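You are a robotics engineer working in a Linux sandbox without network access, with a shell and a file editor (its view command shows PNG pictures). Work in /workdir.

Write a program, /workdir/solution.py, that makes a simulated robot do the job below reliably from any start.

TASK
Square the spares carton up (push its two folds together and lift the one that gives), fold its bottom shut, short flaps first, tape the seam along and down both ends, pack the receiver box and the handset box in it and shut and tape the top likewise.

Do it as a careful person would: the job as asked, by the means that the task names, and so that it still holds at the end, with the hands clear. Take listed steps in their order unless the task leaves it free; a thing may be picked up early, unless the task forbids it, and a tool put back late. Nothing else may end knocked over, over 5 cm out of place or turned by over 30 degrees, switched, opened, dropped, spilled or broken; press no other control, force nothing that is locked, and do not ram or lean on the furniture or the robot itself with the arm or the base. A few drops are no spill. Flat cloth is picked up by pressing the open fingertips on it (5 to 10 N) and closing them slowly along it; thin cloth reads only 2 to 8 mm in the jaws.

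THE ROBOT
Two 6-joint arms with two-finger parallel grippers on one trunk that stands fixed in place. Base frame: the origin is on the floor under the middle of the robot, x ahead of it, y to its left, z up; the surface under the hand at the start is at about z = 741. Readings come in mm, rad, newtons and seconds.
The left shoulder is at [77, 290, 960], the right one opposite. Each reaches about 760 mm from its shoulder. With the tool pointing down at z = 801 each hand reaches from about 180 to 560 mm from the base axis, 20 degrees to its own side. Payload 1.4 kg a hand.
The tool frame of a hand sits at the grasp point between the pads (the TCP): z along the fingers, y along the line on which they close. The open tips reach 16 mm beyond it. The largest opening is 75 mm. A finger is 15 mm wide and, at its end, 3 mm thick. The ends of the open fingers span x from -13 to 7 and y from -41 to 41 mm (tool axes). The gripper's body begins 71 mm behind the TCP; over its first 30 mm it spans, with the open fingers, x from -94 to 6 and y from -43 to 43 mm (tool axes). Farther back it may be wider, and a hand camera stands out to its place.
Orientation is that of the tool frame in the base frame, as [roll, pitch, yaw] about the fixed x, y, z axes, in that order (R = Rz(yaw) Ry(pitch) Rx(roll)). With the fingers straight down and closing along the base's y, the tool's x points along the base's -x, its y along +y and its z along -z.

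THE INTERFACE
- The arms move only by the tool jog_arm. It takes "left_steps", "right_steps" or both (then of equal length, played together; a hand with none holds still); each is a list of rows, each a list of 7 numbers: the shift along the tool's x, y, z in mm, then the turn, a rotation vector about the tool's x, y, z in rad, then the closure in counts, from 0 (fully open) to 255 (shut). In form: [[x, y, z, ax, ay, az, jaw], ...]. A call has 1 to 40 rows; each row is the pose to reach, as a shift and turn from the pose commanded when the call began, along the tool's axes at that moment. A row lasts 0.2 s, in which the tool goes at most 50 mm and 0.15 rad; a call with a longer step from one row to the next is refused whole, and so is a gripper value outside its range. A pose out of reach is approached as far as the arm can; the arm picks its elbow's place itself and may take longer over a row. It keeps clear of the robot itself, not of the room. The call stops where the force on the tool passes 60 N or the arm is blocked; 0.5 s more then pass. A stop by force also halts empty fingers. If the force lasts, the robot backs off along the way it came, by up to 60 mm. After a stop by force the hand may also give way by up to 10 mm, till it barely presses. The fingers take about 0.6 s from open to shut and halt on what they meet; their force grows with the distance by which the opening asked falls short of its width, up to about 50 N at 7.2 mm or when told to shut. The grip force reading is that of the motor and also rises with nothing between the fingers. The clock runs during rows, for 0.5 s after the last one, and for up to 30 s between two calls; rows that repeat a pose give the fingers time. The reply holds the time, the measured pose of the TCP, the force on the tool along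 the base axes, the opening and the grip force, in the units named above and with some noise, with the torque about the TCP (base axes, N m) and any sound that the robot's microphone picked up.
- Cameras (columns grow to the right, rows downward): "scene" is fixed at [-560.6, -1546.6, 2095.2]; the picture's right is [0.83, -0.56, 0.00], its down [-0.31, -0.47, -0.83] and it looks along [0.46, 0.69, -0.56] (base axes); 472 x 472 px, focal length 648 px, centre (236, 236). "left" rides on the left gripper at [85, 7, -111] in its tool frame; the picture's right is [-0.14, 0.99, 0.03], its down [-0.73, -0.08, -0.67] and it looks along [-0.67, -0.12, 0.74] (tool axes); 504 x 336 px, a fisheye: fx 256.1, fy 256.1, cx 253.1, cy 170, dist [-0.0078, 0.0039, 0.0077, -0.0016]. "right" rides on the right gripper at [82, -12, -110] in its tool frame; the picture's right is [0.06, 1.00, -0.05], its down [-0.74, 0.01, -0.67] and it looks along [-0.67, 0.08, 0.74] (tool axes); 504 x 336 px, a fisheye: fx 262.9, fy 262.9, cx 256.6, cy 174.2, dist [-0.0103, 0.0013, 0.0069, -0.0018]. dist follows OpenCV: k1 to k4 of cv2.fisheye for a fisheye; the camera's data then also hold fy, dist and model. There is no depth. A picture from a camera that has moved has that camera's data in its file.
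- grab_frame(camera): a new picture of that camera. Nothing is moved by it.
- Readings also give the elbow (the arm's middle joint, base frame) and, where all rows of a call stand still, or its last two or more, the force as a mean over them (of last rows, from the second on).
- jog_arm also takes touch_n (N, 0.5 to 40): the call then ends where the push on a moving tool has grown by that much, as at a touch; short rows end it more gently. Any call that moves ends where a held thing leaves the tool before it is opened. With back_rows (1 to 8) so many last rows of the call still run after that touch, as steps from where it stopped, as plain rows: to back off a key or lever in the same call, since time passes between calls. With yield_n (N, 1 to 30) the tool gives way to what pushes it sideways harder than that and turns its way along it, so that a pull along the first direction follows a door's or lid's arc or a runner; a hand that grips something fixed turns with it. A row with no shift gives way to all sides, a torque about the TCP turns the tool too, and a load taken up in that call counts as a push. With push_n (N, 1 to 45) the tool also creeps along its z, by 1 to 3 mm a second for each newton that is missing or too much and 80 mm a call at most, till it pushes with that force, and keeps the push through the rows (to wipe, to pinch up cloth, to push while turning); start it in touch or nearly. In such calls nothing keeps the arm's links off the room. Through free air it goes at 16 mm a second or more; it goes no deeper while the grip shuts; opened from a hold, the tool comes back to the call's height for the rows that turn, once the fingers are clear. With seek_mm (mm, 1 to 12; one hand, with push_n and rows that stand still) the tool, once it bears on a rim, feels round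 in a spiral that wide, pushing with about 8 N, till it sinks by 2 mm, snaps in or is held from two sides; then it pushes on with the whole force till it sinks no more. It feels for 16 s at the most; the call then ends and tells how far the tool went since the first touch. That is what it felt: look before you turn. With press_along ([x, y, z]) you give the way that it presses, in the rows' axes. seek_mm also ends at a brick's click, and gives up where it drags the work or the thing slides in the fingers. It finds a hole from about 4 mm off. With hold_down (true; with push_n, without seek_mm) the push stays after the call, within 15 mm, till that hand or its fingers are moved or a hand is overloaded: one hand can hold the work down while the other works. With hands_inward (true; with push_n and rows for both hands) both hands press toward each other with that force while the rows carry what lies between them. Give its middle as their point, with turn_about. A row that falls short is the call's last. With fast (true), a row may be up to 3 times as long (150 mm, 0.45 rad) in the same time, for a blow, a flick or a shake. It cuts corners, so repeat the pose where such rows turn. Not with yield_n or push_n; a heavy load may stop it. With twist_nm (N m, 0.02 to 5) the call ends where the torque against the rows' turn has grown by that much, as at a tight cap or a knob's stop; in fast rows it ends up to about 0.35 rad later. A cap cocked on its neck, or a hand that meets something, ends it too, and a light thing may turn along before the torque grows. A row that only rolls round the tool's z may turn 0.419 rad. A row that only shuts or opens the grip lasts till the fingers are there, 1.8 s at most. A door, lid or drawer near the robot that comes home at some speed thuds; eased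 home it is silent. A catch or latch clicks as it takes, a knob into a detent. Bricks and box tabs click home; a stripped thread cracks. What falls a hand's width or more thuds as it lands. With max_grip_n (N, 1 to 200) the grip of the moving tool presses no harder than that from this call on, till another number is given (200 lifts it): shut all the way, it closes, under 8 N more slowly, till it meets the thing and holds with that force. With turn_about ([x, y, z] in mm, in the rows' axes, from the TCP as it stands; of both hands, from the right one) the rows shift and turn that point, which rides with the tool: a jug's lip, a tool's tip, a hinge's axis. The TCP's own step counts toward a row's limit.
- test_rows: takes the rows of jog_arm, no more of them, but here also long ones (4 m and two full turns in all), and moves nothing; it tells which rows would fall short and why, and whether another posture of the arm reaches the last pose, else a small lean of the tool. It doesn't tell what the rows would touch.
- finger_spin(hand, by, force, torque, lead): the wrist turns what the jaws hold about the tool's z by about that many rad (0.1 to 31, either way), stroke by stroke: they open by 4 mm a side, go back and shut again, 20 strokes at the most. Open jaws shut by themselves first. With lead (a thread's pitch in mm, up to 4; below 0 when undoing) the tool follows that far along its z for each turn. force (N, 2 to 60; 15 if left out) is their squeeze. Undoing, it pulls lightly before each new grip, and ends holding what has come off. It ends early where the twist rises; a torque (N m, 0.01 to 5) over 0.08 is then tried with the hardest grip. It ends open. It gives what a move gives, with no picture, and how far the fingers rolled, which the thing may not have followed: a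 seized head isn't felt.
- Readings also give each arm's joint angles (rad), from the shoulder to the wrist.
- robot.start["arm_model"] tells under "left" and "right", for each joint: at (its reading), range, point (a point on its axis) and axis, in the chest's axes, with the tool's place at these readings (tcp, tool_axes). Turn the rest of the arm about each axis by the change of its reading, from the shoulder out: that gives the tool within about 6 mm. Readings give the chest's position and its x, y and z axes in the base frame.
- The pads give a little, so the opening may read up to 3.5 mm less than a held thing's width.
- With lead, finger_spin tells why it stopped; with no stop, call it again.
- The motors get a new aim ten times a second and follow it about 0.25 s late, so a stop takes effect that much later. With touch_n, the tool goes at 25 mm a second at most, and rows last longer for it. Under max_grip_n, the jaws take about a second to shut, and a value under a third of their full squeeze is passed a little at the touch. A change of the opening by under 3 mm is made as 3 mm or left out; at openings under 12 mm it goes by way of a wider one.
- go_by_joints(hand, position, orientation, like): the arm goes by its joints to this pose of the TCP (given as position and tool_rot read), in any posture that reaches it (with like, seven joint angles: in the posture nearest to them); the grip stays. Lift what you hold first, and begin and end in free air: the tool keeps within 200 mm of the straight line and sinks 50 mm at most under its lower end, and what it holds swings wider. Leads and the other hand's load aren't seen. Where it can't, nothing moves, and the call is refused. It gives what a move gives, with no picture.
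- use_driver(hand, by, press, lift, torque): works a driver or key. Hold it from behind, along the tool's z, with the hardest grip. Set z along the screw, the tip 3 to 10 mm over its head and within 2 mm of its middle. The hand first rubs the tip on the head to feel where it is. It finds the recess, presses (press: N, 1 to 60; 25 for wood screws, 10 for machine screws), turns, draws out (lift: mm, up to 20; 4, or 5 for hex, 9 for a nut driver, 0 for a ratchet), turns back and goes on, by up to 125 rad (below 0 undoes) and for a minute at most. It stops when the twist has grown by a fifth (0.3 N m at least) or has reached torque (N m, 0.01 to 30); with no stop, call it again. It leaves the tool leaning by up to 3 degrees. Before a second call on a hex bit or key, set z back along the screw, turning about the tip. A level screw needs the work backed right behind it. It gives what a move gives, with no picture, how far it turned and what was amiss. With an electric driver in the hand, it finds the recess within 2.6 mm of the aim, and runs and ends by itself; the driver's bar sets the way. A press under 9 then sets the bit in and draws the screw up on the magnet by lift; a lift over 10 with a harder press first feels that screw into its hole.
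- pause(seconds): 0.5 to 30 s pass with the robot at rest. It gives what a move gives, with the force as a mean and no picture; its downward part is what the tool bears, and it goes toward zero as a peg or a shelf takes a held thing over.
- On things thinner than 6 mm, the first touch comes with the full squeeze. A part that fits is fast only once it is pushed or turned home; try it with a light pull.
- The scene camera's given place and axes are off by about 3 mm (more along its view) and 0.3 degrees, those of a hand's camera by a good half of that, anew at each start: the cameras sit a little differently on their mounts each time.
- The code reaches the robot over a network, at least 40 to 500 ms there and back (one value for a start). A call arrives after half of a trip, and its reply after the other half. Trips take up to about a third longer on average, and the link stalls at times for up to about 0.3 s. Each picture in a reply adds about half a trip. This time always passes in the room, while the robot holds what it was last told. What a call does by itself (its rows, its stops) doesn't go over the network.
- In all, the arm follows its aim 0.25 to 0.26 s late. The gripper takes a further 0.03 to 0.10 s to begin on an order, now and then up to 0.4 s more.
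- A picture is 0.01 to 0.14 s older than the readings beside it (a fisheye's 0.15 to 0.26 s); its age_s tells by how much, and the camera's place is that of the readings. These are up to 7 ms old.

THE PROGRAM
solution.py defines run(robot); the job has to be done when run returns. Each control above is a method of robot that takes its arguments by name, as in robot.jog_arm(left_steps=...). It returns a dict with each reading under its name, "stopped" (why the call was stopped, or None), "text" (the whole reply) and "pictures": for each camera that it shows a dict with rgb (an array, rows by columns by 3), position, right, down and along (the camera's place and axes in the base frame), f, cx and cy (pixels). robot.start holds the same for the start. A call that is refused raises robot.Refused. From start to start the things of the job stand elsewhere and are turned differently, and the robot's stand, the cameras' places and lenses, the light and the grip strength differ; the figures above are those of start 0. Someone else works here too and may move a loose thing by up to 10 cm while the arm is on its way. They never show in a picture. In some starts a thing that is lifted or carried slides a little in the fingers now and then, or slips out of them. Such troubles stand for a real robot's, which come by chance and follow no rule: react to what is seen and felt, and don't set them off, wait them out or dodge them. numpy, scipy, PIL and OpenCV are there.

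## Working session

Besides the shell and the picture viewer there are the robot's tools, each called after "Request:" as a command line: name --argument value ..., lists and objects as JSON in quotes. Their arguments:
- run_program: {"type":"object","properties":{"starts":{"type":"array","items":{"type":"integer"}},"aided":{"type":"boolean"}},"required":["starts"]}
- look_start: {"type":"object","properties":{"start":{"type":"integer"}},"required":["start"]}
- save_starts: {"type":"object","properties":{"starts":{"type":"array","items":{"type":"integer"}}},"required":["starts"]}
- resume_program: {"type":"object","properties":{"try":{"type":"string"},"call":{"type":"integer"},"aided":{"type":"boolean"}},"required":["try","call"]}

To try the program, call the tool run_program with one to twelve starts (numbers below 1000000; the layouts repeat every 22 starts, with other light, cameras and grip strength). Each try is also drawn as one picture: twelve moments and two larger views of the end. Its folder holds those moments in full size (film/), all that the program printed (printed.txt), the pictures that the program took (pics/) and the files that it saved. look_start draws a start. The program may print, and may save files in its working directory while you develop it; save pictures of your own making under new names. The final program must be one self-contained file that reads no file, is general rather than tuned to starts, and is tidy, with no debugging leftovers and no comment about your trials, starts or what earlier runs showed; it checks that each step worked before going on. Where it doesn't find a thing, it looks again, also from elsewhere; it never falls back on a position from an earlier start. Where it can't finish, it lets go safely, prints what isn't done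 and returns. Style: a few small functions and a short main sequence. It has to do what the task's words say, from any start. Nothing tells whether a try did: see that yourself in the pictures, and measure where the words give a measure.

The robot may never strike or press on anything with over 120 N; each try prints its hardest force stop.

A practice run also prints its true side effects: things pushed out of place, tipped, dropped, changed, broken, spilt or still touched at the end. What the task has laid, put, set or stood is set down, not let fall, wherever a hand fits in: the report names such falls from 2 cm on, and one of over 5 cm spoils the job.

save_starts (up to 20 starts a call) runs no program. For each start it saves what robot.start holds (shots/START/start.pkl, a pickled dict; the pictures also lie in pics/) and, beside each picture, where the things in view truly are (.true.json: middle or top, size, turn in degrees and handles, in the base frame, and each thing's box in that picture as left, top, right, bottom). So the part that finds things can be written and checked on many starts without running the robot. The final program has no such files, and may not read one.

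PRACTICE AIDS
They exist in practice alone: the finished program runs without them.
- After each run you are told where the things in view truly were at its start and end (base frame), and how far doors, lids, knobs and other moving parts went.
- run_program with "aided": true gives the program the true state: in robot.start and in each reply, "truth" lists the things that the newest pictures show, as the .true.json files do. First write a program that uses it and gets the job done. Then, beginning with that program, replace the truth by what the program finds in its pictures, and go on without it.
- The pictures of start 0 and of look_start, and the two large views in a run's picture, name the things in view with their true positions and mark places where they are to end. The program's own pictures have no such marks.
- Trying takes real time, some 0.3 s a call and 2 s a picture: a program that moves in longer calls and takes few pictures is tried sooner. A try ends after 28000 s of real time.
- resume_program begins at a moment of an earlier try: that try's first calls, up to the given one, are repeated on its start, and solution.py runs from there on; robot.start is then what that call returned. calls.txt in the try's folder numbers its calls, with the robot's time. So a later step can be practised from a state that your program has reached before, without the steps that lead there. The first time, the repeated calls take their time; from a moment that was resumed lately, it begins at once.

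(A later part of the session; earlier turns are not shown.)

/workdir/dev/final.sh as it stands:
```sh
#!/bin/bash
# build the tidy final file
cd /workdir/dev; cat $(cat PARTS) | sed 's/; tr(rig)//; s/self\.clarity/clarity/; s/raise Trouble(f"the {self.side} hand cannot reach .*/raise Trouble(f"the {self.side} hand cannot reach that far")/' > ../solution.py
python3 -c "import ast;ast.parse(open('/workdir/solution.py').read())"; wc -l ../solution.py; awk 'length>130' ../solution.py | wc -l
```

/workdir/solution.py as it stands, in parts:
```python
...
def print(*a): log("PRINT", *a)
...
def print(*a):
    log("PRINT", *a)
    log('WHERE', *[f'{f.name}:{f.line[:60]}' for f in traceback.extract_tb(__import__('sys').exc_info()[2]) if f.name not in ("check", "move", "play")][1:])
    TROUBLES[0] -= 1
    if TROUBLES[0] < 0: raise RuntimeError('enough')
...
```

```bash
cd /workdir && cat dev/job.py
```

```text
WATCH = (10, 10, -35, 75, -55, -95), (25, 0, -30, 75, -65, -80)
FLAT_SPOT, FOLDING_SPOT, TAPING_SPOT = (445, -50, -90), (510, -150, -45), (465, -85, -36)
TUMBLING_SPOT, PACKING_SPOT = (460, -20, -90), (458, 5, -90)
GUN_SPOT, HAND_ON_GUN = (475, -540, 48), pointing(180, -12)
BOTTOM_UP, UPRIGHT = 173, 104
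TRIES = 5


def in_turn(steps):
    """The hands' paths through these steps, each of which gives an aim for each hand."""
    steps = list(steps)
    return {hand: [step[hand] for step in steps] for hand in steps[0]}


def work_spot(rig):
    """Where the carton stands between both hands, clear of the table's front edge."""
    edge = BENCH[(rig.top > 0) & (BENCH[..., 1] == 0)][0, 0]
    return np.clip(edge + 90, 460, 505), -10, -90


def tube(angle):
    """The carton lying on a long wall, with its end walls raised to this angle."""
    lean = 140 * np.array([np.cos(np.radians(angle)), 0, np.sin(np.radians(angle))])
    return [np.vstack([cuboid(206, 241, 6)[0] + share * lean - lean * X / 2 for share in (0, 1)])]


def on_flap(hinge, inward, angle, radius, gap):
    """A point over the outer face of a flap that is folded in by `angle`, and that face's normal."""
    M = turn(np.cross(Z, inward), angle)
    return hinge + M @ (radius * Z - (4 + gap) * inward), -M @ inward


def standing(top, short, near, far):
    """The carton on end, with walls up to `top` and the short and the two long flaps folded in by these angles."""
    plates = cuboid(200, 140, 6) if top == UPRIGHT else []
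    for inward, angle in ((X, short), (-X, short), (Y, near), (-Y, far)):
        hinge, across = (top - 5) * Z - inward * [99, 70, 0], np.cross(Z, inward) * [102, 71, 0]
        wall = [hinge - 4 * inward, hinge * (X + Y) - 4 * inward]
        for ends in (wall, [on_flap(hinge, inward, angle, radius, 0)[0] for radius in (0, 70)]):
            plates.append(np.vstack([ends + across, ends - across]))
    return plates


def see_carton(rig, *shape):
    """Locate the carton from above. Gives the sizes of `shape`."""
    for joints in WATCH:
        sizes = rig.carton.locate(look(rig, [joints]), (130, 130, 50), *shape)
        if sizes is not None:
            return sizes
    raise Trouble("the carton does not look as it should")


def see_flaps(rig, top, near=0, far=0, spread=10):
    return see_carton(rig, lambda *angles: standing(top, *angles), (25, near, far), (65, spread, spread))


def against(hand, place, poses):
    """Aims that keep the open fingers at this corner or side of the carton through these poses, if within reach."""
    size = np.vstack([solid for solid in hand.rig.carton.solids if solid[:, 2].min() < 1]).max(0)
    corner, tall = place[:2].all(), size[2] > 60
    if corner:
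        room, pitches = 6, (35, 20, 10) if tall else (0, 10, -10, 20, -20, 30, -30)
    else:
        room, pitches = (1, (35, 20, 10, 0, -10, -20)) if tall else (6, (20, 10, 0))
    for pitch, roll in itertools.product(pitches, (0, 180)):
        way, depth = [], (28 if corner else -7) - 0.6 * tall * (35 - pitch)
        for x, y, yaw in poses:
            inward = heading(yaw + bearing(-place))
            point = [x, y, hand.rig.table + max(2, size[2] - 40)] + turn(Z, yaw) @ (size * place)
            way.append(tip_at(point + depth * inward, pointing(bearing(inward), pitch, roll), 75, 2 * inward))
        if all(hand.room(aim) > room and hand.sign * unit(aim.push)[1] < -0.45 for aim in way):
            before, after = (aim.shifted(-22 * unit(aim.push), push=0 * Z) for aim in (way[0], way[-1]))
            return [before.shifted(80 * Z), before, *way, after, after.shifted(80 * Z)]


def shove(rig, spot):
    """Slide the carton toward the spot between both hands, or else ahead of the one that reaches it."""
    carton = rig.carton
    start = carton.spot
    by = np.r_[spot[:2] - start[:2], wrap(spot[2] - start[2])]
    plans = [(rig.hands, [*by[:2], np.clip(by[2], -most, most)]) for most in (120, 80, 45, 30, 15)]
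    plans.append(([rig.right if by[1] > 0 else rig.left], by * (X + Y) / 2))
    for (hands, step), place, end in itertools.product(plans, (X + Y, X - Y, Y, X), (1, -1)):
        ways = {hand: against(hand, end * hand.sign * place, np.linspace(start, start + step, 6)) for hand in hands}
        if all(ways.values()):
            rig.swing({hand: ways[hand][0] for hand in hands})
            rig.move(ways, 70)
            return carton.put_at(start + step)
    raise Trouble("the carton is out of reach")


def slide(rig, spot, *tolerances):
    for _ in range(8):
        see_carton(rig)
        if rig.carton.is_at(spot, *tolerances):
            return
        shove(rig, spot)
    raise Trouble("the carton does not slide")


def push_folds(rig, start):
    """Push the folds together, lift the one that gives, and work the creases past square so that they stay."""
    left, right, carton = rig.left, rig.right, rig.carton
    u, origin = heading(carton.yaw), carton.at(-70 * heading(start)[0])

    def stop(along, push=0 * Z, up=0):
        return tip_at(origin + (along - 15) * u + up * Z, pointing(carton.yaw, 50, -90), 0, push)

    def fold(angle, out, up, push=0 * Z, finger=1):
        """The right hand astride the second fold: one finger behind it, the other (-1) over the top."""
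        corner = origin + 87 * u + turn(np.cross(u, Z), angle) @ (140 * u)
        return tip_at(corner + out * u + up * Z, pointing(carton.yaw + 180, 22, 90), 70, push, (0, -35 * finger, 16))

    def squeeze(angle, up, force):
        return {left: stop(-102, 0.9 * force * u - (2 + 0.7 * force) * Z), right: fold(angle, -3, up, -force * u)}

    def gives(height):
        up = height
        for out in (30, 15, -8):
            rig.move({right: fold(start, out, up)}, 40)
            up += 0.7 * (fold(start, out, height).tip - right.now().tip)[2]
        way = [squeeze(*step) for step in ((start, up, 0), (start, up, 7), (8, 4, 18), (16, 0, 18), (30, -6, 12),
                                           (50, -10, 7)) if step[0] >= start]
        for done, step in enumerate(way):
            rig.move(step, 40)
            if right.off() > 25:
                rig.move({right: [step[right].but(push=0 * Z) for step in way[done::-1]]}, 60)
                rig.move({**way[0], right: fold(start, 40, up + 6)})
                return False
        return True

    rig.swing({left: stop(-102, up=60), right: fold(start, 50, 60)})
    rig.move({left: stop(-102, -2 * Z), right: fold(start, 50, -2, -2 * Z)})
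    if not start:
        origin[2] = right.now().tip[2]
    check(start > 50 or any(map(gives, [-4] if start else [7, 5, 9])), "the fold does not give")
    rig.move(in_turn(squeeze(max(angle, start), -10, 3.5) for angle in (70, 90, 108)), 40)
    rig.move({right: fold(108, -65, 4, -2 * u - 10 * Z, -1)}, 40)
    rig.move({left: stop(-210, up=15), right: fold(125, -65, 4, -8 * Z, -1)}, 60)
    rig.move({right: fold(136, -65, 4, -8 * Z, -1)}, 40, rest=10)
    rig.move({right: [fold(angle, -65, 4, finger=-1) for angle in (120, 105, 90)]}, 50)
    rig.move({left: stop(-220, up=150), right: right.aim.shifted(40 * u + 60 * Z)})


def square_up(rig):
    def angle():
        seen, = see_carton(rig, tube, [55], [53])
        return seen * (seen > 5)

    if angle() < 25:
        slide(rig, FLAT_SPOT)
    push_folds(rig, angle())
    check(abs(angle() - 90) < 12, "the carton is not square")


def roll_over(rig, spot, depth, height, pivot, lift):
    """Pinch the end walls at `pivot` (ahead of the middle, above the table) and roll the carton over its far edge."""
    carton = rig.carton
    start, yaw = carton.at(0, depth / 2), carton.yaw
    carton.put_at(spot)
    end = carton.at(0, -height / 2)

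    def tips(share, force=0, gap=0, up=0):
        slid = min(1, share / 0.8)
        way = yaw + slid * wrap(carton.yaw - yaw)
        edge, M = start + slid * (end - start) + up * Z, turn(Z, way) @ turn(X, -90 * share)
        # The right tip presses higher than the left, against the creases' pull toward flat.
        return {hand: tip_at(edge + M @ ([0, pivot[0] - depth / 2, pivot[1]] - hand.sign * np.array([104 + gap, 0, 6])),
                             pointing(way + 90 - 80 * hand.sign, 78, -hand.sign * (55 + 90 * share)),
                             0, force * hand.sign * heading(way)) for hand in rig.hands}

    rig.swing(tips(0, gap=80, up=130))
    rig.move(tips(0, gap=30))
    rig.move(tips(0), 50)
    rig.move(in_turn(tips(share, 6, up=4 * lift * share * (1 - share)) for share in np.linspace(0, 1, 10)), 60)
    rig.move(in_turn([tips(1), tips(1, gap=30)]), 50)
    rig.move(tips(1, gap=80, up=80))


def tumble(rig, spot, depth, height, pivot, lift):
    """Give the carton, which is so deep and so high, a quarter turn away from the robot that ends at the spot."""
    def turned():
        return see_carton(rig, lambda share: cuboid(206, depth + share * (height - depth),
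                                                    height + share * (depth - height)), [0.5], [0.5])[0] > 0.5

    if not turned():
        roll_over(rig, spot, depth, height, pivot, lift)
        check(turned(), "the carton has not rolled over")


def fold_short_flaps(rig, top):
    """Fold both short flaps in, then work each one well past level, so that it stays down."""
    carton = rig.carton

    def press(hand, angle, pitch, force=0, radius=50, gap=0):
        inward = hand.sign * heading(carton.yaw)
        point, normal = on_flap(carton.at(z=top - 6) - 100 * inward, inward, angle, radius, gap)
        return tip_at(point, pointing(bearing(inward) + 2, pitch), 56, -force * normal)

    def both(*args, **kwargs):
        return {hand: press(hand, *args, **kwargs) for hand in rig.hands}

    def overfold(hand, other):
        rig.move({other: press(other, 100, 60, 5, 38)}, 60)
        rig.move({hand: [press(hand, 90, 10, 4), press(hand, 115, 0, 4), press(hand, 140, 0, 4)]}, 60)
        gave = hand.off() < 28
        rig.move({hand: hand.aim}, rest=48 * gave)
        rig.move({hand: [press(hand, 115, 0), press(hand, 95, 10), press(hand, 90, 38)]}, 60)
        rig.move({other: press(other, 90, 60, 0, 38)}, 60)
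        return gave

    rig.swing(both(0, 74, radius=130, gap=65))
    rig.move(both(0, 74, radius=44, gap=55))
    rig.move(in_turn(both(angle, pitch, force, 54) for angle, pitch, force in (
        (-25, 74, 0), (0, 74, 0), (8, 74, 3), (15, 74, 5), (30, 63, 7), (65, 38, 6), (90, 38, 5))), 50)
    check(all(hand.off() < 55 for hand in rig.hands), "the short flaps are blocked")
    to_do = list(itertools.permutations(rig.hands))
    for _ in range(3):
        to_do = [hands for hands in to_do if not overfold(*hands)]
    rig.move({hand: hand.aim.shifted(40 * Z) for hand in rig.hands})
    rig.move(both(0, 60, radius=130, gap=20))
    check(not to_do, "the short flaps stick")


def fold_long_flap(rig, top, side):
    """Pinch the near (0) or far (1) flap at its left end and roll it in. Leaves the carton at the taping spot."""
    left, carton = rig.left, rig.carton

    def pinch(angle, width=0, back=0, force=0):
        inward = heading(carton.yaw + 90 - 180 * side)
        M = turn(np.cross(Z, inward), angle)
        return Aim(carton.at(-91 - back, z=top - 4) - 72 * inward + M @ (54 * Z), M @ pointing(carton.yaw, 70),
                   width, -force * Z, 0 * Z)

    def gives(angle):
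        rig.move({left: pinch(angle, force=10)}, 80)
        return left.off() < 26

    rig.swing({left: pinch(0, 36, 70).shifted(60 * Z)})
    rig.move({left: [pinch(0, 36, 55), pinch(0, 36)]})
    grasp(rig, left, 200)
    check(1.5 < left.width() < 7, "the long flap is not in the fingers")
    carton.put_at(FOLDING_SPOT)
    rig.move({left: pinch(0)})
    folded = all(map(gives, (0, 26, 52, 78)))
    rig.move({left: left.aim}, rest=39 * folded)
    angle = 45 * folded
    rig.move({left: pinch(angle)})
    carton.put_at(TAPING_SPOT if folded else work_spot(rig))
    rig.move({left: [pinch(angle), pinch(angle, 24)]}, rest=2)
    rig.move({left: [pinch(angle, 24, 55), pinch(angle, 24, 55).shifted(90 * Z)]})
    check(folded, "the long flap sticks")


def spread_long_flaps(rig, top):
    """Bend the long flaps outward a little, so that the short ones pass between them."""
    carton = rig.carton

    def tips(along, aside, up, force=0):
        return {hand: tip_at(carton.at(-along * hand.sign, aside * hand.sign, top + up),
                             pointing(carton.yaw + 90 - 70 * hand.sign, 40), 0, force * hand.sign * heading(carton.yaw + 90))
                for hand in rig.hands}

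    way = [tips(50, 50, 130), tips(25, 50, 52), tips(0, 66, 52)]
    rig.swing(way[0])
    rig.move(in_turn([*way[1:], tips(0, 75, 52, 3.5)]), 60, rest=5)
    rig.move(in_turn(way[::-1]), 60)


def fold_three_flaps(rig, top):
    if see_flaps(rig, top)[0] < -5:
        spread_long_flaps(rig, top)
        see_flaps(rig, top)
    fold_short_flaps(rig, top)
    check(see_flaps(rig, top)[0] > 20, "the short flaps do not stay down")
    fold_long_flap(rig, top, 0)


def fold_last_flap(rig, top):
    see_flaps(rig, top, 45)
    fold_long_flap(rig, top, 1)


def lay_tape(rig, top, seat):
    """Hold the long flaps down and roll one strip up the right end, along the seam and down the left end."""
    left, right, carton = rig.left, rig.right, rig.carton
    u, roller_from_grip = heading(carton.yaw), ROLLER - GUN_GRIP + 0.6 * seat

    def roller(along, up, lean, push=0 * Z):
        """The gun with its roller here and its nose down, leaning back by `lean` against the way it goes."""
        R = turn(Z, carton.yaw) @ turn(Y, 90 + lean) @ turn(X, 90) @ HAND_ON_GUN
        return tip_at(carton.at(along, -4 * (along < -100), top + up), R, 0, push, roller_from_grip @ HAND_ON_GUN)

    def astride(up, width, push=0 * Z):
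        return tip_at(carton.at(-60, z=top + up), pointing(carton.yaw, 30), width, push)

    def beside(up, push=0 * Z):
        return tip_at(carton.at(-8, 52, top + up), turn(u, -38) @ pointing(carton.yaw, 28), 0, push)

    def stroke(sound, *aims):
        rig.move({right: aims}, 45); tr(rig)
        check(sound in rig.heard and right.off() < 22, "the tape does not run as it should")
        rig.heard = ""

    rig.heard = ""
    rig.swing({left: astride(85, 72), right: roller(150, 40, 8)})
    rig.move({left: [astride(36, 66), astride(20, 44, -10 * Z), astride(0, 36, -18 * Z)]}, 40)
    check(left.now().tip[2] < left.aim.tip[2] + 10, "the long flaps do not shut")
    slip = seat_of_gun(rig) - seat
    check(np.linalg.norm(slip) < 3.2, "the tape gun has slipped in the fingers")
    roller_from_grip += 1.5 * slip * Z
    rig.move({right: [roller(135, -46, 8), roller(115, -46, 8)]}, 60)
    rig.move({left: astride(0, 36, 4 * u - 18 * Z), right: roller(115, -46, 8, -5 * u)}, 40)
    stroke("rip", roller(115, -6, 8, -5 * u))
    rig.move({left: astride(0, 36, -18 * Z), right: roller(120, -6, 8)}, 40)
    rig.move({right: [roller(120, 28, 8), roller(88, 28, 8), roller(88, 12, 8), roller(88, 12, 8, -6 * Z)]}, 40); tr(rig)
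    stroke("rip", roller(20, 12, 8, -6 * Z))
    rig.move({left: [astride(0, 36), astride(20, 36), beside(20), beside(0), beside(0, -20 * Z)]}, 60)
    stroke("rip", roller(-40, 12, -25, -6 * Z), roller(-92, 12, -55, -5 * Z))
    rig.move({right: [roller(-92, 18, -55), roller(-130, 18, -55), roller(-130, -10, -55), roller(-115, -10, -55)]}, 40)
    rig.move({left: beside(0, -4 * u - 20 * Z), right: roller(-115, -10, -55, 5 * u)}, 40)
    stroke("rip", roller(-115, -42, -55, 5 * u))
    stroke("snap", roller(-115, -42, -35, 5 * u))
    rig.move({left: beside(0, -20 * Z), right: roller(-120, -42, -35)}, 40)
    rig.move({left: [beside(0), beside(80)], right: [roller(-145, -42, -35)] * 2}, 60)
    rig.swing({left: posture(left, WATCH[0])})
    rig.move({right: [roller(-145, 60, -35), roller(150, 60, 8)]})


def seat_of_gun(rig):
    """How far, in its own axes, the hub of the held gun is from where the grip should put it."""
    aim, hub = rig.right.now(), HUB - GUN_GRIP
    seat, clarity = fit([View(rig.right)], rig.colours.blue,
                        lambda *off: [aim.p + (hub + off) @ HAND_ON_GUN @ aim.R.T], (0, 0, 0), (25, 6, 15))
    check(clarity > 0.6 and (abs(seat) < (20, 5, 13)).all(), "the tape gun sits badly in the fingers")
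    return seat


def warmth(rig, grid):
    return mosaic(list(map(View, rig.hands)), lambda view: rig.colours.of(view)[2], grid)


def is_taped(rig, top):
    """Whether the seam looks warmer than the card beside it, all along."""
    grid = np.array([[rig.carton.at(along, aside, top) for along in range(-84, 85, 12)] for aside in (0, -50, 50)])
    seam, near, far = warmth(rig, grid)
    return (seam - (near + far) / 2).min() > 0.12


def tape(rig, top):
    gun, right = rig.gun, rig.right
    move_gun(rig, GUN_SPOT)
    see_flaps(rig, top, 62, 62, 28)
    slide(rig, TAPING_SPOT)
    take(rig, right, gun, lambda: Aim(gun.at(*GUN_GRIP), turn(Z, gun.yaw) @ HAND_ON_GUN, 75, at=0 * Z))
    seat = seat_of_gun(rig)
    rig.move({right: [right.aim.shifted(70 * Z), right.aim.shifted([-60, 60, 190])]})
    see_carton(rig)
    check(rig.carton.is_at(TAPING_SPOT, 40, 12), "the carton has moved")
    lay_tape(rig, top, seat)
    attempt(rig, put_back, right)
    check(see_flaps(rig, top, 62, 62, 28)[2] > 70 and is_taped(rig, top), "the tape does not hold")


def spread_short_flaps(rig):
    """Bend the short flaps outward, so that a hand fits into the carton."""
    carton = rig.carton

    def tips(along, up, force=0):
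        return {hand: tip_at(carton.at(-along * hand.sign, 0, UPRIGHT + up), pointing(carton.yaw + 90 - 90 * hand.sign, 40),
                             50, -force * (Z + hand.sign * heading(carton.yaw))) for hand in rig.hands}

    see_flaps(rig, UPRIGHT)
    rig.swing(tips(70, 110))
    rig.move(in_turn([tips(70, 45), tips(110, 38, 2), tips(140, 15, 3)]), 60, rest=5)
    rig.move(in_turn([tips(110, 50), tips(110, 110)]))
    check(see_flaps(rig, UPRIGHT)[0] < -15, "the short flaps do not stay spread")


def lay_in(rig, box, side):
    """Lay the box along the near (-1) or the far (1) wall, with the hand leaning away from that wall."""
    left, carton = rig.left, rig.carton

    def grip():
        return Aim(box.at(z=30), pointing(wrap(box.yaw, 180), 10), 75, at=0 * Z)

    def inside(up, aside, width=0):
        R = turn(heading(carton.yaw), 15 * side * aside) @ pointing(carton.yaw, 10)
        return Aim(carton.at(10, 44 * side * aside, up), R, width, at=0 * Z)

    if left.room(grip()) < 8:
        park(rig, box, BESIDE_WORK)
    take(rig, left, box, grip)
    rig.move({left: left.aim.shifted(210 * Z)})
    see_carton(rig)
    way = (240, 0), (100, 0), (88, 1), (39, 1)
    rig.swing({left: inside(*way[0])})
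    for done, step in enumerate(way[1:]):
        rig.move({left: inside(*step)}, 60)
        if left.off() > 19:
            rig.move({left: [inside(*step) for step in way[done::-1]]}, 60)
            raise Trouble(f"the {box.name} does not go in")
    left.weight, width = 0, left.width() + 8
    rig.move({left: inside(39, 1, width)}, rest=3)
    rig.move({left: [inside(*step, width) for step in way[-2::-1]]}, 60)


def boxes_inside(rig):
    """How many boxes the open carton holds, by the share of its floor that is not brown."""
    see_carton(rig)
    grid = np.array([[rig.carton.at(along, aside, 40) for along in range(-88, 89, 4)] for aside in range(-44, 57, 4)])
    return round(3 * (warmth(rig, grid) < 0.75).mean())


def pack(rig, box):
    before = rig.boxes.index(box)
    if boxes_inside(rig) <= before:
        lay_in(rig, box, 2 * before - 1)
        check(boxes_inside(rig) > before, f"the {box.name} is not in the carton")
    rig.things.remove(box)


def attempt(rig, step, *details):
    """Do a step. After trouble, let go, look round and try it again."""
    for tried in range(TRIES):
        try:
            if tried:
                let_go(rig)
                look_round(rig)
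            return step(rig, *details)
        except Trouble as trouble:
            print(f"Trouble: {trouble}.")
    raise Trouble("a step keeps failing")


def make_room(rig):
    attempt(rig, find_things)
    for box in sorted(rig.boxes, key=lambda box: np.linalg.norm(box.p - rig.left.shoulder[0])):
        attempt(rig, park, box, PARKING)
    attempt(rig, slide, FLAT_SPOT)
    attempt(rig, move_gun, GUN_SPOT)


def erect(rig):
    attempt(rig, square_up)
    attempt(rig, tumble, work_spot(rig), 241, 146, (-44, 80), 4)


def seal(rig, top):
    for step in (fold_three_flaps, fold_last_flap, tape):
        attempt(rig, step, top)


def fill(rig):
    attempt(rig, slide, TUMBLING_SPOT)
    attempt(rig, tumble, PACKING_SPOT, 146, 174, (-52, 140), 11)
    attempt(rig, tumble, PACKING_SPOT, 174, 146, (-8, 88), 10)
    attempt(rig, slide, PACKING_SPOT, 40, 15)
    attempt(rig, spread_short_flaps)
    for box in rig.boxes:
        attempt(rig, pack, box)


def tidy_up(rig):
    attempt(rig, move_gun, rig.gun.home)


JOB = {"making room": make_room,
       "squaring the carton up": erect,
       "shutting and taping the bottom": lambda rig: seal(rig, BOTTOM_UP),
       "packing the boxes": fill,
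       "shutting and taping the top": lambda rig: seal(rig, UPRIGHT),
       "putting the tape gun back": tidy_up}


def run(robot):
    rig, to_do = Rig(robot), list(JOB)
    try:
        while to_do:
            JOB[to_do[0]](rig)
            to_do.pop(0)
        print("The carton is packed and taped.")
    except (Trouble, robot.Refused) as trouble:
        print(f"Giving up: {trouble}. Not done: {', '.join(to_do)}.")
        with contextlib.suppress(Trouble, robot.Refused):
            let_go(rig)
```

```bash
cd /workdir && sed -i 's# s/self\\.clarity/clarity/;##' dev/final.sh && cat dev/final.sh && dev/final.sh && grep -n "clarity" solution.py && grep -n "tr(rig)\|round()}" solution.py; python3 - <<'E'
import ast,builtins,sys
src=open('/workdir/solution.py').read()
t=ast.parse(src)
# crude undefined / unused name check
defined=set(dir(builtins))
for n in ast.walk(t):
    if isinstance(n,(ast.FunctionDef,ast.ClassDef)): defined.add(n.name)
    elif isinstance(n,ast.Name) and isinstance(n.ctx,ast.Store): defined.add(n.id)
    elif isinstance(n,ast.arg): defined.add(n.arg)
    elif isinstance(n,(ast.Import,ast.ImportFrom)):
        for a in n.names: defined.add((a.asname or a.name).split('.')[0])
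    elif isinstance(n,ast.ExceptHandler) and n.name: defined.add(n.name)
used={n.id for n in ast.walk(t) if isinstance(n,ast.Name) and isinstance(n.ctx,ast.Load)}
print('undefined',used-defined)
attrs={n.attr for n in ast.walk(t) if isinstance(n,ast.Attribute) and isinstance(n.ctx,ast.Load)}
print('unused',sorted(defined-set(dir(builtins))-used-attrs))
E
```

```text
#!/bin/bash
# build the tidy final file
cd /workdir/dev; cat $(cat PARTS) | sed 's/; tr(rig)//; s/raise Trouble(f"the {self.side} hand cannot reach .*/raise Trouble(f"the {self.side} hand cannot reach that far")/' > ../solution.py
python3 -c "import ast;ast.parse(open('/workdir/solution.py').read())"; wc -l ../solution.py; awk 'length>130' ../solution.py | wc -l
1392 ../solution.py
0
574:        self.p, self.yaw, self.clarity, self.grip, self.force, self.weight = 0 * Z, 0, 0, 24 * Z, force, weight
633:            found, self.clarity = fit(views, self.shows, lambda *x: placed(shape(*x[3:]), *x[:2], self.rig.table, x[2]),
635:            if self.clarity < 0.5:
688:        _, clarity = fit(views, rig.colours.gun, lambda *x: placed([gun.solids[0], gun.rest[0]], *x), [*gun.p, gun.yaw], [3] * 4)
689:        fits.append((clarity + gun.clarity / 2, roll, *gun.spot))
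690:        if clarity > 0.75:
1239:    seat, clarity = fit([View(rig.right)], rig.colours.blue,
1241:    check(clarity > 0.6 and (abs(seat) < (20, 5, 13)).all(), "the tape gun sits badly in the fingers")
undefined set()
unused ['_', 'run']
```

```bash
cd /workdir && cp solution.py dev/final_v2.py && (nohup bash -c 'while true; do echo "$(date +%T) $(free -m | awk "NR==2{print \$3,\$7}") $(ps -eo rss,cmd --sort=-rss | head -4 | tail -3 | cut -c1-50 | tr "\n" "|") n=$(ps -e | grep -c python)"; sleep 20; done' > /tmp/mem.log 2>&1 &) ; sleep 1; cat /tmp/mem.log
```

```text
(no output)
```

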